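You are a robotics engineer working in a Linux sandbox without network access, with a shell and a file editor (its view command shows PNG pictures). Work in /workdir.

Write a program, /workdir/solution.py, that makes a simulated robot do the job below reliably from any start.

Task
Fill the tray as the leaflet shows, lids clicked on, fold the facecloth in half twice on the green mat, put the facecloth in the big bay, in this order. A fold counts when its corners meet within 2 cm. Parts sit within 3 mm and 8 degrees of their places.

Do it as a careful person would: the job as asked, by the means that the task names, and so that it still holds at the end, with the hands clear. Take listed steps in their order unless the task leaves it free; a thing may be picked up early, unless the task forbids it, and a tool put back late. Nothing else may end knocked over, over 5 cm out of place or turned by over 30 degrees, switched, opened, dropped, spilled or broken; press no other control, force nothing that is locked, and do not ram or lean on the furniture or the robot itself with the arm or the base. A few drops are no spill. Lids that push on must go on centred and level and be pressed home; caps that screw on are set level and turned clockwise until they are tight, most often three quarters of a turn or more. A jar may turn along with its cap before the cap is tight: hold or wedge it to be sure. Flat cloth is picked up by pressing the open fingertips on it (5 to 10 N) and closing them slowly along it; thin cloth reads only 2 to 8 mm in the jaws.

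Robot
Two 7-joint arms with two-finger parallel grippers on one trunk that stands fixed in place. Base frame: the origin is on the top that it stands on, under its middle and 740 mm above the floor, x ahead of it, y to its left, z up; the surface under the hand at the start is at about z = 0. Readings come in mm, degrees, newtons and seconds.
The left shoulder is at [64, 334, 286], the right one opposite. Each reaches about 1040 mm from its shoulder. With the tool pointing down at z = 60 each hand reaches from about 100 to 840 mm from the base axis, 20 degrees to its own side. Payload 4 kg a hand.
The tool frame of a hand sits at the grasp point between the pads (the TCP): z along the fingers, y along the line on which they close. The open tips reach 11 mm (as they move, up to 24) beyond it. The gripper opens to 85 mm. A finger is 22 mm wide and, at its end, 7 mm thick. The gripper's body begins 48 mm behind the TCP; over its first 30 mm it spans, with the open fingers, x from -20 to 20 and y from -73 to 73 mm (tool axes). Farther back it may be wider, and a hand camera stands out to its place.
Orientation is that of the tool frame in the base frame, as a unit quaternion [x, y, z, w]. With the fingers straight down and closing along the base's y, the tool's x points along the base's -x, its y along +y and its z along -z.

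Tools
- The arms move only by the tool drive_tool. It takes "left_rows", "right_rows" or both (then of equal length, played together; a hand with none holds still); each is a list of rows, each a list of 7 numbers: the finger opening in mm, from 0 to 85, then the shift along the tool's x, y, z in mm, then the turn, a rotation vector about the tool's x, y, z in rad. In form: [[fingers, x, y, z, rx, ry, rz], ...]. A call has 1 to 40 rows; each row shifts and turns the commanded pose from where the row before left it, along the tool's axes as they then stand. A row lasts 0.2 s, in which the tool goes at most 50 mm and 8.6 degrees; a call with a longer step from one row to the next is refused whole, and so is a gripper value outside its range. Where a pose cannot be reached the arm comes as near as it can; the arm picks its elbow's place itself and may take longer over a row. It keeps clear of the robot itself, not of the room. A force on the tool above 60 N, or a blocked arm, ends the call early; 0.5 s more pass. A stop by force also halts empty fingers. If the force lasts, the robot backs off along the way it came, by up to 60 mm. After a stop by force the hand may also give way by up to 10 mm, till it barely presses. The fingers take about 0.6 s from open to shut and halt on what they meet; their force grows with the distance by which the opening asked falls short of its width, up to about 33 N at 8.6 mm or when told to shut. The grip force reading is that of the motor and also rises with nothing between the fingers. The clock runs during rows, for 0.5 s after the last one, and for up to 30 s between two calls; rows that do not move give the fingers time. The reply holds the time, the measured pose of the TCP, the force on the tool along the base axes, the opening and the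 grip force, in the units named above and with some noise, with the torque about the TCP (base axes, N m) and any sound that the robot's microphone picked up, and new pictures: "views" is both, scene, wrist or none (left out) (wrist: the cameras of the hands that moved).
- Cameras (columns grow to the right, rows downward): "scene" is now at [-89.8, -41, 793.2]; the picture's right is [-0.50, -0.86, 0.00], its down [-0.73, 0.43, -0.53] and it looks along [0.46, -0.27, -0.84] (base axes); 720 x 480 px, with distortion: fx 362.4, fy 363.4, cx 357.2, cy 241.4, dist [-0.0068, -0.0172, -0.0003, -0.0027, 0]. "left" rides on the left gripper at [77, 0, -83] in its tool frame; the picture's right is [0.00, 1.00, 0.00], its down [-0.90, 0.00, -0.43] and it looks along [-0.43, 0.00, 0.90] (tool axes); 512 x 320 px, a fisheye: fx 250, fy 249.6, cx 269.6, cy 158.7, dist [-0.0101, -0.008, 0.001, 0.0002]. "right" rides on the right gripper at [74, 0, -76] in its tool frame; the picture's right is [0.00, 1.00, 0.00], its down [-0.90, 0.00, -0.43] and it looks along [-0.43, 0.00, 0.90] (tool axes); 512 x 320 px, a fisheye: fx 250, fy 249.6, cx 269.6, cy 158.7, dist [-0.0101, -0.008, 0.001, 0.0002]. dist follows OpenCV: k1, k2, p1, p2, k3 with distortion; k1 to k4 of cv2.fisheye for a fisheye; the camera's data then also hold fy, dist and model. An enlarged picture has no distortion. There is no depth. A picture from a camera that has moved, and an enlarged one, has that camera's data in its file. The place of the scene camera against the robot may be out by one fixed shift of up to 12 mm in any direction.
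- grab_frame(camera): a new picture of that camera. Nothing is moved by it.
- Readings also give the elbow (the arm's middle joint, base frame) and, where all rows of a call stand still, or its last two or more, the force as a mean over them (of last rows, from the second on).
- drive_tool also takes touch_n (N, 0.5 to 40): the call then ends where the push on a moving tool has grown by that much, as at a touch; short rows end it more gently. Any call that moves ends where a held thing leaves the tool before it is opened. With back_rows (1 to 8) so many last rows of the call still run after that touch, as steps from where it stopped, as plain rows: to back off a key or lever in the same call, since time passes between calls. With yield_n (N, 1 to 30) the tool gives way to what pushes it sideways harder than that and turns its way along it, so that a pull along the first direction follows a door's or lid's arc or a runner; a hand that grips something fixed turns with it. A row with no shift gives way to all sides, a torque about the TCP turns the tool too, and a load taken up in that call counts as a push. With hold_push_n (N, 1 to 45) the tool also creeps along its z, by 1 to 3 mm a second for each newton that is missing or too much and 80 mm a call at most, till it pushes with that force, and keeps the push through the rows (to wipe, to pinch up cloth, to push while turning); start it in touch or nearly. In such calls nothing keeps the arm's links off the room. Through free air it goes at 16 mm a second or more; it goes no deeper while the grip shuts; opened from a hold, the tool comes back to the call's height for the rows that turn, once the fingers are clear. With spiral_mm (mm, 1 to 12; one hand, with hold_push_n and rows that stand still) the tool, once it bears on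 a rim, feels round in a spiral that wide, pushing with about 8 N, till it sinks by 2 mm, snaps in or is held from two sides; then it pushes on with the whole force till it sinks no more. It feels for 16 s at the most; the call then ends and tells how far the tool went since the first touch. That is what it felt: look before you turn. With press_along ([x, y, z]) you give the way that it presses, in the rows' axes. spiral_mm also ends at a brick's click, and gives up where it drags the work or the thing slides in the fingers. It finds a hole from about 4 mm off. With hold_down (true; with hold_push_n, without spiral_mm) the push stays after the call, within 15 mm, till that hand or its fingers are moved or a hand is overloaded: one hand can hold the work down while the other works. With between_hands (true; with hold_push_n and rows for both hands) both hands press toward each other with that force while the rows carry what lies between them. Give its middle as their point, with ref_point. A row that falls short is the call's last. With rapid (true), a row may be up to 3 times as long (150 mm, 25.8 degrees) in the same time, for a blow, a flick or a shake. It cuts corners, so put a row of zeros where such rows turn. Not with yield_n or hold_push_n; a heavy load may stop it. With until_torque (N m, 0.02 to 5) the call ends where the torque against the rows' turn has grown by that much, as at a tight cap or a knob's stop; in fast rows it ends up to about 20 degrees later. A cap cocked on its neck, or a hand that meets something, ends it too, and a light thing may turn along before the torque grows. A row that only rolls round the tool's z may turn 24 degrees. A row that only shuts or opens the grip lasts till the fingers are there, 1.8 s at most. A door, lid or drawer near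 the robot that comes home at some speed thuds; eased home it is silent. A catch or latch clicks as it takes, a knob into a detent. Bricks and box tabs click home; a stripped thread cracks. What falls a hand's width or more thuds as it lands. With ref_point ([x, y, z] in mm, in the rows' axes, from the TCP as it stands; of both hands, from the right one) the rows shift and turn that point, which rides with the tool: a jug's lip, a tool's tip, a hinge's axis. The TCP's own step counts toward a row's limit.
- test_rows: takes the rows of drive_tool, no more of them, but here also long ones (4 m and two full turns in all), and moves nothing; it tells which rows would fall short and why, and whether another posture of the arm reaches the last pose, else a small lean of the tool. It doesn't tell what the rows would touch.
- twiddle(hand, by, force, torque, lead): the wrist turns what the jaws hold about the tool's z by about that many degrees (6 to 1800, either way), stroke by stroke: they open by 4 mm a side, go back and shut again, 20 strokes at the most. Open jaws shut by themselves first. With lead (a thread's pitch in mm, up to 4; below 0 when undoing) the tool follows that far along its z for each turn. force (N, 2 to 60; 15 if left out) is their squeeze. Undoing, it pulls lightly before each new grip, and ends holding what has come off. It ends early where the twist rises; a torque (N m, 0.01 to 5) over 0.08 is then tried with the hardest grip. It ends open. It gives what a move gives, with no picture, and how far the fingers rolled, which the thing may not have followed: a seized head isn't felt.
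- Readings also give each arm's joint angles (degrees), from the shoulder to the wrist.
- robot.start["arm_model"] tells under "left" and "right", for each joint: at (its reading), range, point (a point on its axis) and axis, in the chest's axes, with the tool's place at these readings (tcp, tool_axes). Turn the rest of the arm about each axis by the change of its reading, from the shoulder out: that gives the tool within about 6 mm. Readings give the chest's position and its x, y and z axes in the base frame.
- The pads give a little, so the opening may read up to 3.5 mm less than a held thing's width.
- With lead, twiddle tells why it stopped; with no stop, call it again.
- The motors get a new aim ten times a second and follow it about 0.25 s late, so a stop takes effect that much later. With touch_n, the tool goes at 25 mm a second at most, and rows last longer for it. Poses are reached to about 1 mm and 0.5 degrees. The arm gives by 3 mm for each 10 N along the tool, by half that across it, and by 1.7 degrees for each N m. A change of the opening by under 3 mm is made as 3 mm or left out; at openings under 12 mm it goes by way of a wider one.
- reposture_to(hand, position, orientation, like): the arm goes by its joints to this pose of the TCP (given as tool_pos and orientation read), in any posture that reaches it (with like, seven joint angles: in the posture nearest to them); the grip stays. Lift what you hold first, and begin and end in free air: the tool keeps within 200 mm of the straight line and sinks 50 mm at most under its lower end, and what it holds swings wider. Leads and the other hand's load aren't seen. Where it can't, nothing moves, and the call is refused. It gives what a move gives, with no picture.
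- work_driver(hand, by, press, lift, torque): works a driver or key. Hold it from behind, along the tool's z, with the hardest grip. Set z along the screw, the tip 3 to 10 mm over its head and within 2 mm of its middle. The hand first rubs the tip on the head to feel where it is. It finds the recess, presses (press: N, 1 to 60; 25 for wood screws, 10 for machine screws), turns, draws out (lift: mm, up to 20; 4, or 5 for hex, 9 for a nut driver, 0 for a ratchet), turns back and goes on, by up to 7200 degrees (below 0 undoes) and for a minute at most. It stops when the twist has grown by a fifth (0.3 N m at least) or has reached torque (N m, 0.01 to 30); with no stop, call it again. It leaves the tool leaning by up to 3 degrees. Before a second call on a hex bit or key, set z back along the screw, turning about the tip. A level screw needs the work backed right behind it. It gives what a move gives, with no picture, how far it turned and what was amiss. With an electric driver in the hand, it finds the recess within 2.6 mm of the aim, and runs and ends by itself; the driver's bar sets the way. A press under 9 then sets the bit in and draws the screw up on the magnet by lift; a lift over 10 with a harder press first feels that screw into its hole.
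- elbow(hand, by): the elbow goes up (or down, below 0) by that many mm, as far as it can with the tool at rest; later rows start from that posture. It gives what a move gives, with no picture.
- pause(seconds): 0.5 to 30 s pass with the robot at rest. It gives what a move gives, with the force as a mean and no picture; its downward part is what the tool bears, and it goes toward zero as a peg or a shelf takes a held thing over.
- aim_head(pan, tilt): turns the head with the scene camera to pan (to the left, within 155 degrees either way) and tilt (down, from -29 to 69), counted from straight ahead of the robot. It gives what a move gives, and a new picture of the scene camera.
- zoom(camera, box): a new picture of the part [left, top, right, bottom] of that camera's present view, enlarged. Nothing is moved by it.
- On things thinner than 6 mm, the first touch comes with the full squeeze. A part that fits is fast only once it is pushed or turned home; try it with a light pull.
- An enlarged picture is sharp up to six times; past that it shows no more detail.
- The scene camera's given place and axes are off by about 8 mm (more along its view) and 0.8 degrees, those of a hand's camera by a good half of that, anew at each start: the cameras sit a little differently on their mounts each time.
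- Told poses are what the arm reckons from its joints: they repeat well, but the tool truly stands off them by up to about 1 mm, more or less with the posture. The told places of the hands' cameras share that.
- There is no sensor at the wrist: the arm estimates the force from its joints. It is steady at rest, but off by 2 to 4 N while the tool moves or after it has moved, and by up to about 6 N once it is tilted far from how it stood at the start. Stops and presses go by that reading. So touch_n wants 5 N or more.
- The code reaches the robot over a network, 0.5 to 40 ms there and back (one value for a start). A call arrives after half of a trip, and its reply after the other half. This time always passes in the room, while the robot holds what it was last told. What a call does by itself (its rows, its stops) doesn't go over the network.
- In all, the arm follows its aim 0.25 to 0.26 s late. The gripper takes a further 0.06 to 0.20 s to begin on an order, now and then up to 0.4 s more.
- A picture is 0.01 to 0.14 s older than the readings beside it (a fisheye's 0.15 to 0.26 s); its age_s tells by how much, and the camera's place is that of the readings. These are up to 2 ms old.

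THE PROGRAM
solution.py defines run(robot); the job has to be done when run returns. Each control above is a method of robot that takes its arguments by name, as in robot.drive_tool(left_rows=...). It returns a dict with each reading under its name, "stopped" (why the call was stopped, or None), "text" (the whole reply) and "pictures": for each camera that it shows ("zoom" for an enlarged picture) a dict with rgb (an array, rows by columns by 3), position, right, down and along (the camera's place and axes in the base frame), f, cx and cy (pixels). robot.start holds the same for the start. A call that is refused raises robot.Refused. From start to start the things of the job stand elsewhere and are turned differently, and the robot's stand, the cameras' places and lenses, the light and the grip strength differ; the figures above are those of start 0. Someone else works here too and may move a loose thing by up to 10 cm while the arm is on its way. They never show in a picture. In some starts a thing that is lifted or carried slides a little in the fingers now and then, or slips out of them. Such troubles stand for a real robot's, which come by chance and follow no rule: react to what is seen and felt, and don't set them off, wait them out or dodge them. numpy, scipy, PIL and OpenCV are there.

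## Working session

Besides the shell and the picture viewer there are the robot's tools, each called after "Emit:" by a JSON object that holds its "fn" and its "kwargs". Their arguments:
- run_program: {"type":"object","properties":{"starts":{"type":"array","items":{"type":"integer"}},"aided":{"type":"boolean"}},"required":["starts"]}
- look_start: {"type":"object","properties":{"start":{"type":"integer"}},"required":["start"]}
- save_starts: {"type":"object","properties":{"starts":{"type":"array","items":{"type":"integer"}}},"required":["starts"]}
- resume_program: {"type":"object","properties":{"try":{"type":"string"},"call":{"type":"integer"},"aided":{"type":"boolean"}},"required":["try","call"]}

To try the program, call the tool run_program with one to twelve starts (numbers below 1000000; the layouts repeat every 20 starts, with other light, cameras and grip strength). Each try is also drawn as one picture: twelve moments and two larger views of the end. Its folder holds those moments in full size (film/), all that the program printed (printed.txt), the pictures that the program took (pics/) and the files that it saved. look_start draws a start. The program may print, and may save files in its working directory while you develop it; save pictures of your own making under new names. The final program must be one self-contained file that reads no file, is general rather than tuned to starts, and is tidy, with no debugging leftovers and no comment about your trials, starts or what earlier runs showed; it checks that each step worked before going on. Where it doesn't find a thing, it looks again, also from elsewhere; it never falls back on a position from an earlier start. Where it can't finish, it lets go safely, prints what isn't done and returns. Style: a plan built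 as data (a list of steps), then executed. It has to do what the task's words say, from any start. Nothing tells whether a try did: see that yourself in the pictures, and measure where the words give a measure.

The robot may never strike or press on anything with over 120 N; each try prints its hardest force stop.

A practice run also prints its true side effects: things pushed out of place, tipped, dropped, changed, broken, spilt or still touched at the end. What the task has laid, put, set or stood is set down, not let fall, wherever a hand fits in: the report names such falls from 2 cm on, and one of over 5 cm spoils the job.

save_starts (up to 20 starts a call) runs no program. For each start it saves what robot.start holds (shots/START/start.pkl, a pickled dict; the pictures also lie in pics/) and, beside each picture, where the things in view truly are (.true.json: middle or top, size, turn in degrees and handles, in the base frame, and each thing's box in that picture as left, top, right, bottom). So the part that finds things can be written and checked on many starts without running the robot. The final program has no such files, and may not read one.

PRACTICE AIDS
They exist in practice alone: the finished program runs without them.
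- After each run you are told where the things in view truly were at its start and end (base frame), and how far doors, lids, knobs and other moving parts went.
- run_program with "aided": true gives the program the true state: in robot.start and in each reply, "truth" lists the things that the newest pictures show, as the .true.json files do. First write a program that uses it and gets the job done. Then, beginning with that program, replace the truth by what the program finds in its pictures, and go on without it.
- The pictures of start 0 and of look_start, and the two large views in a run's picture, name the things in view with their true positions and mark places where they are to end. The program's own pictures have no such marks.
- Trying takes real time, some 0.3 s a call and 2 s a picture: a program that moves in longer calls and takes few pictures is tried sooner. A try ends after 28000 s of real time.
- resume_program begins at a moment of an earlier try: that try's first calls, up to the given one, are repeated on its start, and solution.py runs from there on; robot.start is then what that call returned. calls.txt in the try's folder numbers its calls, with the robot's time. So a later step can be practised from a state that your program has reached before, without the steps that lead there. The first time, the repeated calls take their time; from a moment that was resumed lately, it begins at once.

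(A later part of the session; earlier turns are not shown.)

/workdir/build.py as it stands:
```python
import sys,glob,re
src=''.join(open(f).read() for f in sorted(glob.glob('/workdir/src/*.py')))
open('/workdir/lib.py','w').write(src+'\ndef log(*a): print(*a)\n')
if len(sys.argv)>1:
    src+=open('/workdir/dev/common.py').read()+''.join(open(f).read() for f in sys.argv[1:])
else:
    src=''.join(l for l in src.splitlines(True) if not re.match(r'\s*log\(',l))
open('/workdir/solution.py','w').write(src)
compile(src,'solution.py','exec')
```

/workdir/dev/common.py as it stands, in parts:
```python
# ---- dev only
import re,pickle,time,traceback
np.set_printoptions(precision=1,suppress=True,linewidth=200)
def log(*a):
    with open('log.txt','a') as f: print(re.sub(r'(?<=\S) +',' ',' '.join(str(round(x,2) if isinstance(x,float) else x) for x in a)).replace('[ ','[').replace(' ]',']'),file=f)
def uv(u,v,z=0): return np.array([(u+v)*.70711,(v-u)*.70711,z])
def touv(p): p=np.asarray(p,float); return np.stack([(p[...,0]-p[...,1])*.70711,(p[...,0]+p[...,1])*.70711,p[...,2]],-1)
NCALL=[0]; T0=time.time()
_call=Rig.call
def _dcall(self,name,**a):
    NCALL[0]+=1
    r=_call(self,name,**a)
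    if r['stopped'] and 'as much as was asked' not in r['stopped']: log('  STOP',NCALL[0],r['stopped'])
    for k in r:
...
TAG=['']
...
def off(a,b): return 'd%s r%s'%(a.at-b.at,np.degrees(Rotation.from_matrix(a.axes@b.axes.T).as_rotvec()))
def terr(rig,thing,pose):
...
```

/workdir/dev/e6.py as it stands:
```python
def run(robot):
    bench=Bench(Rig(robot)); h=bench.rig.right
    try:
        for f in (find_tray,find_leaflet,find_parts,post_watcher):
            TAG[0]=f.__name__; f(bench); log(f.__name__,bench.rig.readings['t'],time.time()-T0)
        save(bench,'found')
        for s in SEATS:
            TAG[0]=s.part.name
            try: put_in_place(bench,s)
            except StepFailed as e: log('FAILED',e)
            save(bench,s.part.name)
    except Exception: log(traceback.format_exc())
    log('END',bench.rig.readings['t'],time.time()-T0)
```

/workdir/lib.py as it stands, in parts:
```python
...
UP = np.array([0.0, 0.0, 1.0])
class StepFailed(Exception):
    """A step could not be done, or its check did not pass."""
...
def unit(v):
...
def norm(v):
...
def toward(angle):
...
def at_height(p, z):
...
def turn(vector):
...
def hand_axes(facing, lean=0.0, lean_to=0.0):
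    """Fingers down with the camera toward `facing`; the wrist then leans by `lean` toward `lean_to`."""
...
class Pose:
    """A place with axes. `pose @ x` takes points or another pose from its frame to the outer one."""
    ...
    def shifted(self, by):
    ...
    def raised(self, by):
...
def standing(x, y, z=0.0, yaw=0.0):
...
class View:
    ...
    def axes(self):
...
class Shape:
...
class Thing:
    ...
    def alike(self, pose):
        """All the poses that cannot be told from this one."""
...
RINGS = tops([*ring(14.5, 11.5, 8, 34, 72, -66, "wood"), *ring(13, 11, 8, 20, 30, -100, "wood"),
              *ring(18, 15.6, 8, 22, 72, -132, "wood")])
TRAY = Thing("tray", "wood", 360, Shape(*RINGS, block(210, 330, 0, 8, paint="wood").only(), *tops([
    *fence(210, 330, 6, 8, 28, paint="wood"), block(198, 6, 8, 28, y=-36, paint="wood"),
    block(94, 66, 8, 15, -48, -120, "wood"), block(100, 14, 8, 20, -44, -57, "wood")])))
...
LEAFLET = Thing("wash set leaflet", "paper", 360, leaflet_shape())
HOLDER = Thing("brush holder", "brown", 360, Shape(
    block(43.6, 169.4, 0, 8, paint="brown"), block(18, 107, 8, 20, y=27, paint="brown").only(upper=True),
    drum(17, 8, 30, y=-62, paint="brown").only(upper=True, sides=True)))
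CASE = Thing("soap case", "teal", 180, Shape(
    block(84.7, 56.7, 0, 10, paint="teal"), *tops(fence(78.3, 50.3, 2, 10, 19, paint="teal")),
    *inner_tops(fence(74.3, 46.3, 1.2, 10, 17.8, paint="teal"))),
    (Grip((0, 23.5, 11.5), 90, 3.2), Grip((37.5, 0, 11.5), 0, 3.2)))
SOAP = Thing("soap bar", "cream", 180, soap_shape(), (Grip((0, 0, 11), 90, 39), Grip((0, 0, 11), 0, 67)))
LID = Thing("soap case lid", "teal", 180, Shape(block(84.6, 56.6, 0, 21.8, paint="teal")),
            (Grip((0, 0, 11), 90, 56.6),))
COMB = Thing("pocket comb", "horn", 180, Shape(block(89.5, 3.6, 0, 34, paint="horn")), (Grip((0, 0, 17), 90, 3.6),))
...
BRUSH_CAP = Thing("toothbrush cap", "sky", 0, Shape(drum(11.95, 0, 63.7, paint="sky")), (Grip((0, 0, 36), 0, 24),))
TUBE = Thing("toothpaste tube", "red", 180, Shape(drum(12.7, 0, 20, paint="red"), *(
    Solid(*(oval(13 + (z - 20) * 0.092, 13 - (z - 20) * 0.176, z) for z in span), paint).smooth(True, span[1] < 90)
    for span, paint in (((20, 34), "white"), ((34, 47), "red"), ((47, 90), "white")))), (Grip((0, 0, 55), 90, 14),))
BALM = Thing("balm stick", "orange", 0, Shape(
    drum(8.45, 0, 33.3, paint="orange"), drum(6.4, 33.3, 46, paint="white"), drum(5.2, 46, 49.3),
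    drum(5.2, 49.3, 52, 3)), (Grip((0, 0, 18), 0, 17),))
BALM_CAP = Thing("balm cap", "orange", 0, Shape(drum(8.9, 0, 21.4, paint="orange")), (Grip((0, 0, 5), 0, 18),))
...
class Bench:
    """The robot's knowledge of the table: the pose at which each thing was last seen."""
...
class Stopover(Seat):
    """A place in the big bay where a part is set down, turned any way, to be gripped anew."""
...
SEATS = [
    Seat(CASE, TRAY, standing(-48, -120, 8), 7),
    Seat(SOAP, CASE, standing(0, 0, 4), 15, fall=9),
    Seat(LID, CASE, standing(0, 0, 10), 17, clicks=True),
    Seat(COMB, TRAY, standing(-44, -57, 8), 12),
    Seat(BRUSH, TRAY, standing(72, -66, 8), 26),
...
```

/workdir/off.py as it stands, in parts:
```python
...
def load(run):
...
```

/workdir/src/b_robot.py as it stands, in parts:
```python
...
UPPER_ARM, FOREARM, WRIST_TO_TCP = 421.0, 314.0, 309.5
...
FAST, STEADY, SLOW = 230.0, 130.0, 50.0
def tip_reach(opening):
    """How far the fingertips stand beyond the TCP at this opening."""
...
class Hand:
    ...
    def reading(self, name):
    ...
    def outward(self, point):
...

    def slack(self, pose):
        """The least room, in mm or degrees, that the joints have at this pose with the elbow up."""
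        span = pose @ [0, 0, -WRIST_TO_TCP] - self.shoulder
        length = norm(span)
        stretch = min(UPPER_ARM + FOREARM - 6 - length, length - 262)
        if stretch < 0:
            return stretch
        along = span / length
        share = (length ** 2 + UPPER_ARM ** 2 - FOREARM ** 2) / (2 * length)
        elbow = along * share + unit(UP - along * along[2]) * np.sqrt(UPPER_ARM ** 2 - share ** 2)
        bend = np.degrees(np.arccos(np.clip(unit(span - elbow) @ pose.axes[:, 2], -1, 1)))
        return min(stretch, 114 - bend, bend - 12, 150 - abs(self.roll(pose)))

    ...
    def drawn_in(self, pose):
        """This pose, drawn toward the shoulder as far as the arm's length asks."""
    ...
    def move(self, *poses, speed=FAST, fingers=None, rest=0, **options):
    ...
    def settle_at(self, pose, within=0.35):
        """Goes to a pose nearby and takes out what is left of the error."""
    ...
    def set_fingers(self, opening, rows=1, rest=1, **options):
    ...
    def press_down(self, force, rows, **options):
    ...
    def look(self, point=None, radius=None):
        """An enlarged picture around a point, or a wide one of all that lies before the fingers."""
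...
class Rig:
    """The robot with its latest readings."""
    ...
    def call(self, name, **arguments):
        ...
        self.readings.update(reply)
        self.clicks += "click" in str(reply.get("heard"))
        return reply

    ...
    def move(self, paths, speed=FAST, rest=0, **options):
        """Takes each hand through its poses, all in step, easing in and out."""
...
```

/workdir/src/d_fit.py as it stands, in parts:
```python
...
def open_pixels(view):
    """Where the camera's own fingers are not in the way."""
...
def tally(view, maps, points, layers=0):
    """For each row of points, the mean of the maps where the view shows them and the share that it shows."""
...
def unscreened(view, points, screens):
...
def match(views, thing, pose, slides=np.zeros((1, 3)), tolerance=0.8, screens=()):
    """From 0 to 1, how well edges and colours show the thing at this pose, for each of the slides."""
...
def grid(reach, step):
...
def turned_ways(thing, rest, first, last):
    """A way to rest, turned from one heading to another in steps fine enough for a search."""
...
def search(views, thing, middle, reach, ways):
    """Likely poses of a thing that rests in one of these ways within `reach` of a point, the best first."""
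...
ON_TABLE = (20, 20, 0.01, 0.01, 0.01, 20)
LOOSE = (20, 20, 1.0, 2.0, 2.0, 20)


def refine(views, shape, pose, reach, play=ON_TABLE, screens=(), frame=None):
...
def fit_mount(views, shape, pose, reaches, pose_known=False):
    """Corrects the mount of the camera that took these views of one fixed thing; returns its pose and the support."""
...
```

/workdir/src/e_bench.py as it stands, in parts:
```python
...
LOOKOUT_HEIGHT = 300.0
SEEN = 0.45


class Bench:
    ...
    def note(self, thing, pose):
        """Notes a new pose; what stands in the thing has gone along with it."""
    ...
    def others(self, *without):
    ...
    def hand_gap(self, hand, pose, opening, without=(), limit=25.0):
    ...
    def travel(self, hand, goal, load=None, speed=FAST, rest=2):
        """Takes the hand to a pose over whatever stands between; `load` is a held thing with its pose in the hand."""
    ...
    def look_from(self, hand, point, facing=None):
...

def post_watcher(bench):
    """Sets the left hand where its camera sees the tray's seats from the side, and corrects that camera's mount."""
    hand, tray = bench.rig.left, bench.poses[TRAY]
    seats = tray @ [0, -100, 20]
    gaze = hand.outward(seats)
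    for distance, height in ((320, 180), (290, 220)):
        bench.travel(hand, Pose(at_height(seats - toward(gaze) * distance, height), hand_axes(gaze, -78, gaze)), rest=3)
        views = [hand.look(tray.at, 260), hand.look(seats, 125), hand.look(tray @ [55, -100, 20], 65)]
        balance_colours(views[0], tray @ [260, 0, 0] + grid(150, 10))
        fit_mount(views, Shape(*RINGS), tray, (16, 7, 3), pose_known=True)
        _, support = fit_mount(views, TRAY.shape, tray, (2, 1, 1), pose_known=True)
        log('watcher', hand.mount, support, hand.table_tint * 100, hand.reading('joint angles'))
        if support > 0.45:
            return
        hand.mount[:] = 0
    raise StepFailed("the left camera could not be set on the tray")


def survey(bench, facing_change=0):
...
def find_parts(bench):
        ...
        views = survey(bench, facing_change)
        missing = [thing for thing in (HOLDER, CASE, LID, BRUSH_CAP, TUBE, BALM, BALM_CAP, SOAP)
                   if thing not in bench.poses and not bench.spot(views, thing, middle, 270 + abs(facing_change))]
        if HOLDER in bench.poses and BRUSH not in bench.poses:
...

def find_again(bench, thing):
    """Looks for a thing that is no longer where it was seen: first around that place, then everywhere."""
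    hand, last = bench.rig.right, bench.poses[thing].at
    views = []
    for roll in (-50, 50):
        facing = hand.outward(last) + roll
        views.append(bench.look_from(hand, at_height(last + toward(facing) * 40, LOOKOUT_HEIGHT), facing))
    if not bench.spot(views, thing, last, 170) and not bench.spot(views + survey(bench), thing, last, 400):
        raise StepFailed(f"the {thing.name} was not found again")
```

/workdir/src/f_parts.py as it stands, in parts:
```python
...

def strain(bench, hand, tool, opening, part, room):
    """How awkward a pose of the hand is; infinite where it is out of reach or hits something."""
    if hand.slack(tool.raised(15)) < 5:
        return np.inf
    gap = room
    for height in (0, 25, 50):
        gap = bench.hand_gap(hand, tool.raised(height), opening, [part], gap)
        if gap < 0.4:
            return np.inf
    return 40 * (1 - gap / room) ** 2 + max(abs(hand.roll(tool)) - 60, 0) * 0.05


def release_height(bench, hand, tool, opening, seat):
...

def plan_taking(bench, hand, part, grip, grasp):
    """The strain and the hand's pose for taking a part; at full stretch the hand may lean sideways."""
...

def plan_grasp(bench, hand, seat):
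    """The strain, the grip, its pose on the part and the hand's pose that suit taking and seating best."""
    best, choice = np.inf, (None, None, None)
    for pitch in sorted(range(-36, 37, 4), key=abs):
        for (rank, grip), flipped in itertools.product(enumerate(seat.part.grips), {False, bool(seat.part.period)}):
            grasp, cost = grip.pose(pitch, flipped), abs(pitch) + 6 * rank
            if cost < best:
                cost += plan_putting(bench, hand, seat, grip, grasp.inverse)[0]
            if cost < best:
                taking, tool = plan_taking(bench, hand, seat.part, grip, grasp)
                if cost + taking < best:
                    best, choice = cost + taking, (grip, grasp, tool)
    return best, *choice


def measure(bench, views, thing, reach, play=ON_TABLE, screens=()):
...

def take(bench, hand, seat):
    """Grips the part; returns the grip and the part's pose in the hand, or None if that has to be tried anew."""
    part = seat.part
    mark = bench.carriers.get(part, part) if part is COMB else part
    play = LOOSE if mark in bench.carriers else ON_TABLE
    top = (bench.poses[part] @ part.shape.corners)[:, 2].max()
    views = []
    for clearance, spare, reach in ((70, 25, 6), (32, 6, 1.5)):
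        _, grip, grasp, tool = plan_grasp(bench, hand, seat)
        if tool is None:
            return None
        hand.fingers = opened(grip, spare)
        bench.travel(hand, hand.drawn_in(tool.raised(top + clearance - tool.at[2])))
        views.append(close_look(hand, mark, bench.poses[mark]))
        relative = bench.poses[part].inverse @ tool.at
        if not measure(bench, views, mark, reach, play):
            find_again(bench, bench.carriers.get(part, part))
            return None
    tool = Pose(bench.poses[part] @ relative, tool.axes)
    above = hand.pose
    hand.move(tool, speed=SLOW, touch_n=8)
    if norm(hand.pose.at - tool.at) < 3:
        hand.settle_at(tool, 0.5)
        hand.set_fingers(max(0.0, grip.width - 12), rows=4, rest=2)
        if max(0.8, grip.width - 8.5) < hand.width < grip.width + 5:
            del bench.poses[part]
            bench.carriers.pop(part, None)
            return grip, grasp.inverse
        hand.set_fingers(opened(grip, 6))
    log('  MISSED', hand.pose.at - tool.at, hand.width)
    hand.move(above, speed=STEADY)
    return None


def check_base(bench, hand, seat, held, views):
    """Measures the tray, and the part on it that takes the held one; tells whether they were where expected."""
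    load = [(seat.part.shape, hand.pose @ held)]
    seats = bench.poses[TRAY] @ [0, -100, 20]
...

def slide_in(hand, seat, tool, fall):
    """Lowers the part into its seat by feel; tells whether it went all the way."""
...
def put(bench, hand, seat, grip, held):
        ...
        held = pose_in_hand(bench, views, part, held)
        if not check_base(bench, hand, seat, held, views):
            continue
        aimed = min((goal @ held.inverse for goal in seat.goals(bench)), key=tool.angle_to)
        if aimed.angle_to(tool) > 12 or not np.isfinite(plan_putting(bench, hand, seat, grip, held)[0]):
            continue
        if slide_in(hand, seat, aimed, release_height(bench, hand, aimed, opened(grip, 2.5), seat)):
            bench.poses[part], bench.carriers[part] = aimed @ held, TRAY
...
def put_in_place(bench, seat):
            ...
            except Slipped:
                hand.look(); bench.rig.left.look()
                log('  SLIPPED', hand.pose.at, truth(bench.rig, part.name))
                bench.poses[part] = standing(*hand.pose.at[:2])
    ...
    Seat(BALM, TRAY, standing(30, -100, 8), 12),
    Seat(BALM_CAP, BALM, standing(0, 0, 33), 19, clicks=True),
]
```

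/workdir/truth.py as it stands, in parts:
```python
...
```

View /workdir/v/m.png

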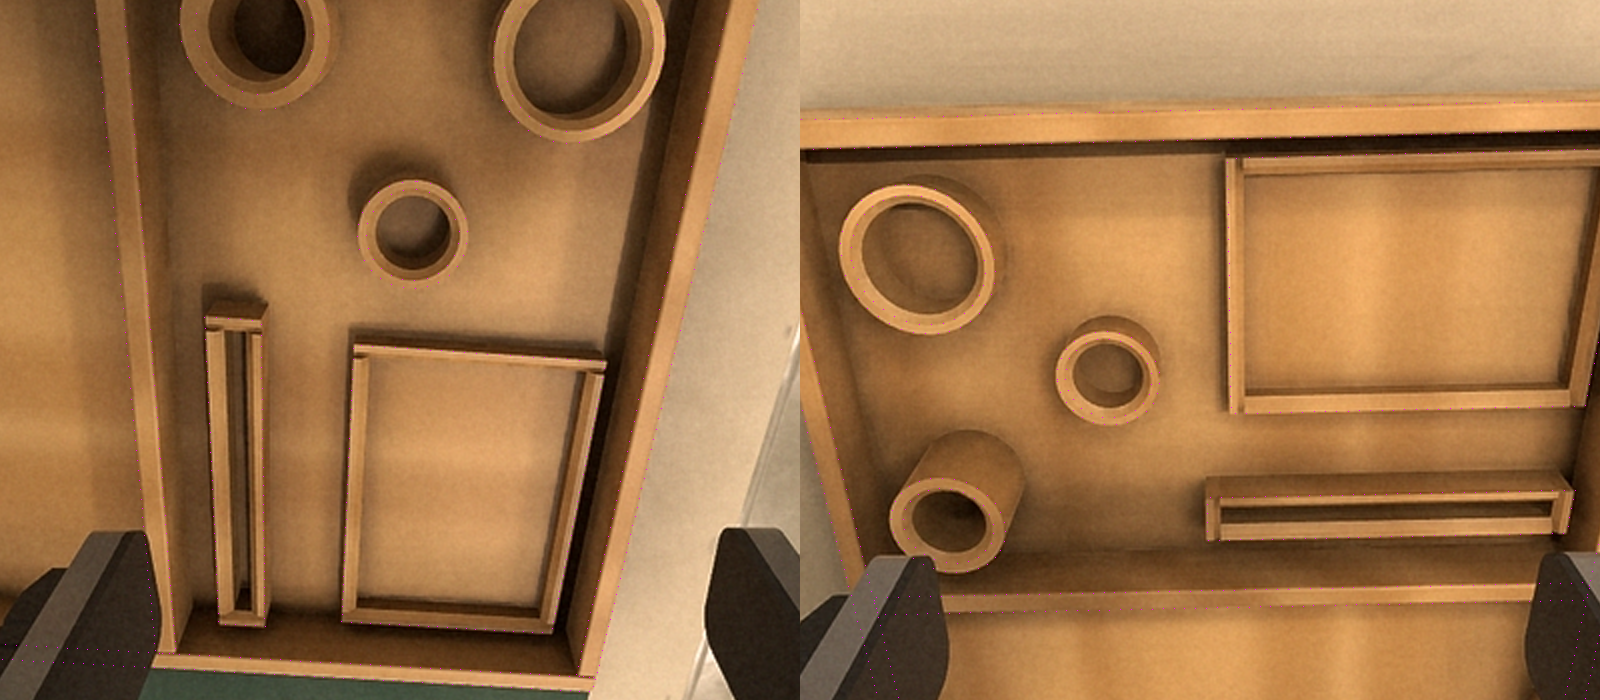

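```bash
cd /workdir && python3 - <<'E'
import re
def sub(fn,a,b,n=1):
    s=open(fn).read(); assert s.count(a)>=1,(fn,a); open(fn,'w').write(s.replace(a,b) if n==0 else s.replace(a,b,n))
def subdef(fn,name,new):
    s=open(fn).read(); m=re.search(r'^(def|class) '+name+r'\b.*?(?=\n\n\n|\Z)',s,re.S|re.M); assert m,name
    open(fn,'w').write(s[:m.start()]+new.strip('\n')+('\n' if m.end()==len(s) else '')+s[m.end():])
open('ed.py','w').write('''import re
def sub(fn,a,b,n=1):
    s=open(fn).read(); assert s.count(a)>=1,(fn,a); open(fn,'w').write(s.replace(a,b) if n==0 else s.replace(a,b,n))
def subdef(fn,name,new):
    s=open(fn).read(); m=re.search(r'^(def|class) '+name+r'\\b.*?(?=\\n\\n\\n|\\Z)',s,re.S|re.M); assert m,name
    open(fn,'w').write(s[:m.start()]+new.strip('\\n')+('\\n' if m.end()==len(s) else '')+s[m.end():])
''')
sub('src/b_robot.py','''self.clicks += "click" in str(reply.get("heard"))''','''self.clicks += any(sound in str(reply.get("heard")) for sound in ("click", "snap"))''')
sub('src/b_robot.py','''    def slack(self, pose):
        """The least room, in mm or degrees, that the joints have at this pose with the elbow up."""
        span = pose @ [0, 0, -WRIST_TO_TCP] - self.shoulder
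        length = norm(span)
        stretch = min(UPPER_ARM + FOREARM - 6 - length, length - 262)
        if stretch < 0:
            return stretch
        along = span / length
        share = (length ** 2 + UPPER_ARM ** 2 - FOREARM ** 2) / (2 * length)
        elbow = along * share + unit(UP - along * along[2]) * np.sqrt(UPPER_ARM ** 2 - share ** 2)
        bend = np.degrees(np.arccos(np.clip(unit(span - elbow) @ pose.axes[:, 2], -1, 1)))
''','''    def slack(self, pose):
        """The least room, in mm or degrees, that the joints have at this pose with the elbow up."""
        span = pose @ [0, 0, -WRIST_TO_TCP] - self.shoulder
        length = norm(span)
        stretch = min(UPPER_ARM + FOREARM - 6 - length, length - 262)
        if stretch < 0:
            return stretch
        along = span / length
        share = (length ** 2 + UPPER_ARM ** 2 - FOREARM ** 2) / (2 * length)
        elbow = along * share + unit(UP - along * along[2]) * np.sqrt(UPPER_ARM ** 2 - share ** 2)
        bend = np.degrees(np.arccos(np.clip(unit(span - elbow) @ pose.axes[:, 2], -1, 1)))
''')
subdef('src/e_bench.py','post_watcher','''
def post_watcher(bench):
    """Sets the left hand where its camera sees the tray's seats from the side, and corrects that camera's mount."""
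    hand, tray = bench.rig.left, bench.poses[TRAY]
    seats = tray @ [0, -100, 20]
    gaze = hand.outward(seats)
    for point in ([-270, 120, 170], [-250, 100, 200]):
        bench.travel(hand, Pose(tray @ point, hand_axes(gaze - 120, -24, gaze)), rest=3)
        views = [hand.look(tray.at, 260), hand.look(seats, 125), hand.look(tray @ [55, -100, 20], 65)]
        balance_colours(views[0], tray @ [260, 0, 0] + grid(150, 10))
        fit_mount(views, Shape(*RINGS), tray, (16, 7, 3), pose_known=True)
        _, support = fit_mount(views, TRAY.shape, tray, (2, 1, 1), pose_known=True)
        log('watcher', hand.mount, support, hand.table_tint * 100, hand.reading('joint angles'))
        if support > 0.45:
            return
        hand.mount[:] = 0
    raise StepFailed("the left camera could not be set on the tray")
''')
subdef('src/e_bench.py','find_again','''
def find_again(bench, thing):
    """Looks for a thing that is no longer where it was seen: first around that place, then everywhere."""
    hand, last = bench.rig.right, bench.poses[thing].at
    bench.carriers.pop(thing, None)
    views = []
    for roll in (-70, 70):
        facing = hand.outward(last) + roll
        views.append(bench.look_from(hand, at_height(last + toward(facing) * 40, LOOKOUT_HEIGHT), facing))
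    ways = [way for z in (0, 8) for way in turned_ways(thing, standing(0, 0, z), 0, thing.period)]
    if not bench.spot(views, thing, last, 170, ways) and not bench.spot(views + survey(bench), thing, last, 400, ways):
        raise StepFailed(f"the {thing.name} was not found again")


def has_left(bench, view, thing):
    """Whether the view plainly shows the thing's noted place without it."""
    pose = bench.poses[thing]
    points = pose @ thing.shape.cloud[::5]
    screens = bench.others(thing, TRAY)
    shown = tally(view, open_pixels(view)[None], points[unscreened(view, points, screens), None])[1].sum() / len(points)
    return shown > 0.7 and match([view], thing, pose, grid(4, 2), 2, screens).max() < 0.3


def keep_track(bench, view):
    """Finds anew the loose things that this view shows to have been moved; tells whether there were any."""
    moved = [thing for thing in LOOSE_THINGS
             if thing in bench.poses and thing not in bench.carriers and has_left(bench, view, thing)]
    for thing in moved:
        log('  MOVED', thing.name, terr(bench.rig, thing, bench.poses[thing]))
        find_again(bench, thing)
    return bool(moved)
''')
sub('src/e_bench.py','''for thing in (HOLDER, CASE, LID, BRUSH_CAP, TUBE, BALM, BALM_CAP, SOAP)
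''','''for thing in LOOSE_THINGS
''')
sub('src/e_bench.py','SEEN = 0.45\n','SEEN = 0.45\nLOOSE_THINGS = (HOLDER, CASE, LID, BRUSH_CAP, TUBE, BALM, BALM_CAP, SOAP)\n')
F='src/f_parts.py'
subdef(F,'strain','''
def strain(bench, hand, tool, opening, part, room):
    """How awkward a pose of the hand is; infinite where it is out of reach or hits something."""
    if hand.slack(tool.raised(15)) < 5:
        return np.inf
    gap = room
    for height in (0, 25, 50):
        gap = bench.hand_gap(hand, tool.raised(height), opening, [part], gap)
        if gap < -0.5:
            return np.inf
    return 40 * (1 - gap / room) ** 2 + 20 * max(0.6 - gap, 0) + max(abs(hand.roll(tool)) - 60, 0) * 0.05
''')
subdef(F,'plan_taking','''
def plan_taking(bench, hand, part, grip, grasp, best=np.inf):
    """The strain, the hand's pose and its opening for taking a part; where it is tight, the hand may lean or rise."""
    choice = None, None
    for pose in part.alike(bench.poses[part]):
        tips = pose @ grasp @ Pose((0, 0, tip_reach(grip.width) - 6))
        for lean in (0, 3, -3, 6, -6, 9, -9, 12, -12) if part.period else (0,):
            leaning = tips @ Pose(axes=turn([np.radians(lean), 0, 0])) @ tips.inverse @ pose @ grasp
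            for spare, rise, cost in ((6, 0, 0), (2.5, 0, 14), (2, 3, 25)):
                tool, opening = leaning.raised(rise), opened(grip, spare + abs(lean) * 0.1)
                cost += 3 * abs(lean) + 0.03 * abs(hand.roll(tool) - hand.roll(hand.pose))
                if cost < best:
                    cost += strain(bench, hand, tool, opening, part, 10)
                if cost < best:
                    best, choice = cost, (tool, opening)
    return best, *choice
''')
subdef(F,'plan_grasp','''
def plan_grasp(bench, hand, seat):
    """The strain, the grip, its pose on the part, and the hand's pose and opening that suit taking and seating best."""
    best, choice = np.inf, (None,) * 4
    for pitch in sorted(range(-36, 37, 4), key=abs):
        for (rank, grip), flipped in itertools.product(enumerate(seat.part.grips), {False, bool(seat.part.period)}):
            grasp, cost = grip.pose(pitch, flipped), abs(pitch) + 6 * rank
            if cost < best:
                cost += plan_putting(bench, hand, seat, grip, grasp.inverse)[0]
            if cost < best:
                taking, tool, opening = plan_taking(bench, hand, seat.part, grip, grasp, best - cost)
                if tool:
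                    best, choice = cost + taking, (grip, grasp, tool, opening)
    return best, *choice
''')
subdef(F,'take','''
def take(bench, hand, seat):
    """Grips the part; returns the grip and the part's pose in the hand, or None if that has to be tried anew."""
    part = seat.part
    in_holder = bench.carriers.get(part) is HOLDER
    mark = HOLDER if part is COMB and in_holder else part
    play = LOOSE if mark in bench.carriers else ON_TABLE
    top = (bench.poses[part] @ part.shape.corners)[:, 2].max()
    views = []
    for clearance, spare, reach in ((70, 38, 6), (32, 0, 1.5)):
        _, grip, grasp, tool, opening = plan_grasp(bench, hand, seat)
        if tool is None:
            raise StepFailed(f"the {part.name} cannot be gripped where it lies")
        hand.fingers = min(opening + spare, 85.0)
        bench.travel(hand, hand.drawn_in(tool.raised(top + clearance - tool.at[2])))
        if keep_track(bench, hand.look()):
            return None
        views.append(close_look(hand, mark, bench.poses[mark]))
        relative = bench.poses[part].inverse @ tool.at
        if not measure(bench, views, mark, reach, play):
            find_again(bench, HOLDER if in_holder else part)
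            return None
    tool = Pose(bench.poses[part] @ relative, tool.axes)
    above = hand.pose
    hand.move(tool, speed=SLOW, touch_n=8)
    if norm(hand.pose.at - tool.at) < 3:
        hand.settle_at(tool, 0.5)
        hand.set_fingers(max(0.0, grip.width - 12), rows=4, rest=2)
        if max(0.8, grip.width - 8.5) < hand.width < grip.width + 5:
            del bench.poses[part]
            bench.carriers.pop(part, None)
            return grip, grasp.inverse
        hand.set_fingers(opening)
    log('  MISSED', hand.pose.at - tool.at, hand.width)
    hand.move(above, speed=STEADY)
    return None
''')
subdef(F,'check_base','''
def track_tray(bench, screens=()):
    """Measures the tray, which is loose, with both cameras; tells whether it is about where it was."""
    rig, last = bench.rig, bench.poses[TRAY]
    views = [hand.look(last @ [0, -100, 20], 125) for hand in (rig.right, rig.left)]
    hidden_by = [*screens, *bench.others(TRAY)]
    turned = [last @ standing(0, -100) @ standing(0, 0, 0, yaw) @ standing(0, 100) for yaw in (0, -2, 2)]
    scores = np.array([match(views, TRAY, pose, grid(12, 1), 1.2, hidden_by) for pose in turned])
    which, slide = np.unravel_index(scores.argmax(), scores.shape)
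    bench.note(TRAY, turned[which].shifted(grid(12, 1)[slide]))
    found = measure(bench, views, TRAY, 1.5, screens=screens)
    log('  tray', scores.max(), off(bench.poses[TRAY], last))
    if found and norm(bench.poses[TRAY].at - last.at) < 4:
        return True
    if not bench.spot([rig.left.look(last.at, 300), rig.right.look()], TRAY, last.at, 130):
        raise StepFailed("the tray was not found again")
    return False
''')
subdef(F,'slide_in','''
def slide_in(hand, seat, tool, fall, feel_round):
    """Lowers the part into its seat by feel; tells whether it went all the way."""
    def short():
        return hand.pose.at[2] - tool.at[2] - fall > (6 if seat.clicks else 2)

    clicks = hand.rig.clicks
    hand.settle_at(tool.raised(seat.depth + 5), 0.3)
    for force in (7, 9, 12):
        reply = hand.move(tool.raised(fall or -0.4 * force), speed=SLOW, touch_n=force)
        log('  down', bool(reply["stopped"]), fall, hand.pose.at - tool.at, hand.force, hand.rig.clicks - clicks)
        if not short():
            break
    if short() and feel_round:
        hand.press_down(10, 3, spiral_mm=2)
        log('  SPIRAL', hand.pose.at - tool.at, hand.force)
    for force in (14, 27):
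        if seat.clicks and hand.rig.clicks == clicks and not short():
            hand.move(tool.raised(-0.4 * force), speed=SLOW, touch_n=force)
            log('  press', hand.pose.at - tool.at, hand.force, hand.rig.clicks - clicks)
    return not short()
''')
sub(F,'''        if not check_base(bench, hand, seat, held, views):
            continue
''','''        load = [(part.shape, hand.pose @ held)]
        if not track_tray(bench, load) or (
                seat.base is not TRAY and not measure(bench, views[::-1], seat.base, 1.5, IN_SEAT, load)):
            continue
''')
sub(F,'''release_height(bench, hand, aimed, opened(grip, 2.5), seat)):''','''release_height(bench, hand, aimed, opened(grip, 2.5), seat), attempt > 1):''')
sub(F,'''                hand.look(); bench.rig.left.look()
''','''                log('  looks', hand.look().n, bench.rig.left.look(hand.pose.at, 200).n)
''')
sub('src/d_fit.py','LOOSE = (20, 20, 1.0, 2.0, 2.0, 20)\n','LOOSE = (20, 20, 1.0, 2.0, 2.0, 20)\nIN_SEAT = (1, 1, 0.1, 0.5, 0.5, 1)\n')
sub(F,'standing(0, 0, 33), 19','standing(0, 0, 34), 18')
sub('dev/e6.py',"except StepFailed as e: log('FAILED',e)","except StepFailed as e: log('FAILED',e); bad.append(s.part)")
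sub('dev/e6.py',"            TAG[0]=s.part.name\n","            TAG[0]=s.part.name\n            if s.base in bad: continue\n")
sub('dev/e6.py',"h=bench.rig.right","h=bench.rig.right; bad=[]")
E
cat t8.py
```

```text
from off import *
from truth import things
class R:
    start=pickle.load(open('shots/2/start.pkl','rb'))
import lib
for s in map(int,sys.argv[1:]):
    b=Bench(Rig(R)); T=things(s); print('start',s)
    for th in (TRAY,LEAFLET,HOLDER,*[x.part for x in SEATS]):
        t=T.get(th.name) or (th is TRAY and things(2)['tray'])
        if t: b.poses[th]=standing(*t['centre'][:2],t['foot_top_z'][0],t['yaw'])
    for seat in SEATS:
        t=time.time(); print(seat.part.name.ljust(16),end='')
        try: g,gr,tool=plan_grasp(b,b.rig.right,seat); c,p=plan_putting(b,b.rig.right,seat,g,gr.inverse); print('      put',round(c,1),round(b.rig.right.roll(p)),round(time.time()-t,1))
        except StepFailed as e: print(e)
        b.poses[seat.part]=b.poses[seat.base]@seat.place
```

```bash
cd /workdir && cat > t8.py <<'E'
from off import *
from truth import things
class R:
    start=pickle.load(open('shots/2/start.pkl','rb'))
for s in map(int,sys.argv[1:]):
    b=Bench(Rig(R)); T=things(s); out=f'{s}:'; t0=time.time()
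    for th in (TRAY,LEAFLET,HOLDER,*[x.part for x in SEATS]):
        t=T.get(th.name) or (th is TRAY and things(2)['tray'])
        if t: b.poses[th]=standing(*t['centre'][:2],t['foot_top_z'][0],t['yaw'])
    for seat in SEATS:
        if seat.part in b.poses:
            c=plan_grasp(b,b.rig.right,seat)[0]; out+=' %.0f'%c
            if c>50: out+='/%.0f(%s)'%(plan_grasp(b,b.rig.right,Stopover(seat.part))[0],seat.part.name)
        else: out+=' ?'
        b.poses[seat.part]=b.poses[seat.base]@seat.place
    print(out,'  %.0fs'%(time.time()-t0),flush=True)
E
python3 build.py dev/e6.py && python3 lint.py; (python3 t8.py 0 1 2 3 4 5 6 7 8 9 & python3 t8.py 10 11 12 13 14 15 16 17 18 19; wait)
```

```text
0: 8 25 21 35 5 3 27 7 11   3s
1: 8 34 43 35 6 3 26 7 11   4s
10: 24 23 84/66(soap case lid) 25 5 3 25 7 11   11s
2: 6 61/12(soap bar) 31 36 5 3 25 12 11   6s
11: 9 33 28 36 5 11 25 7 11   4s
3: 7 25 20 25 5 3 27 7 21   3s
4: 13 23 22 35 5 3 26 7 11   3s
12: 9 36 21 35 6 3 25 7 11   4s
5: 6 44 49 35 5 3 26 7 11   5s
13: 7 49 20 36 5 3 25 7 11   4s
14: 13 25 21 35 6 3 27 7 11   3s
15: 6 23 54/37(soap case lid) 24 6 3 34 7 11   7s
6: 6 23 87/70(soap case lid) 35 6 3 27 7 11   13s
16: 10 34 inf/13(soap case lid) 25 5 3 25 7 11   4s
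7: 6 29 21 25 5 3 27 7 11   3s
17: 8 32 20 35 5 3 28 7 11   3s
8: 5 46 39 26 5 3 25 7 11   4s
18: 6 24 27 35 5 3 25 7 11   3s
9: 6 23 38 25 5 3 25 7 11   2s
19: 6 25 inf/16(soap case lid) 35 6 3 26 7 15   4s
```

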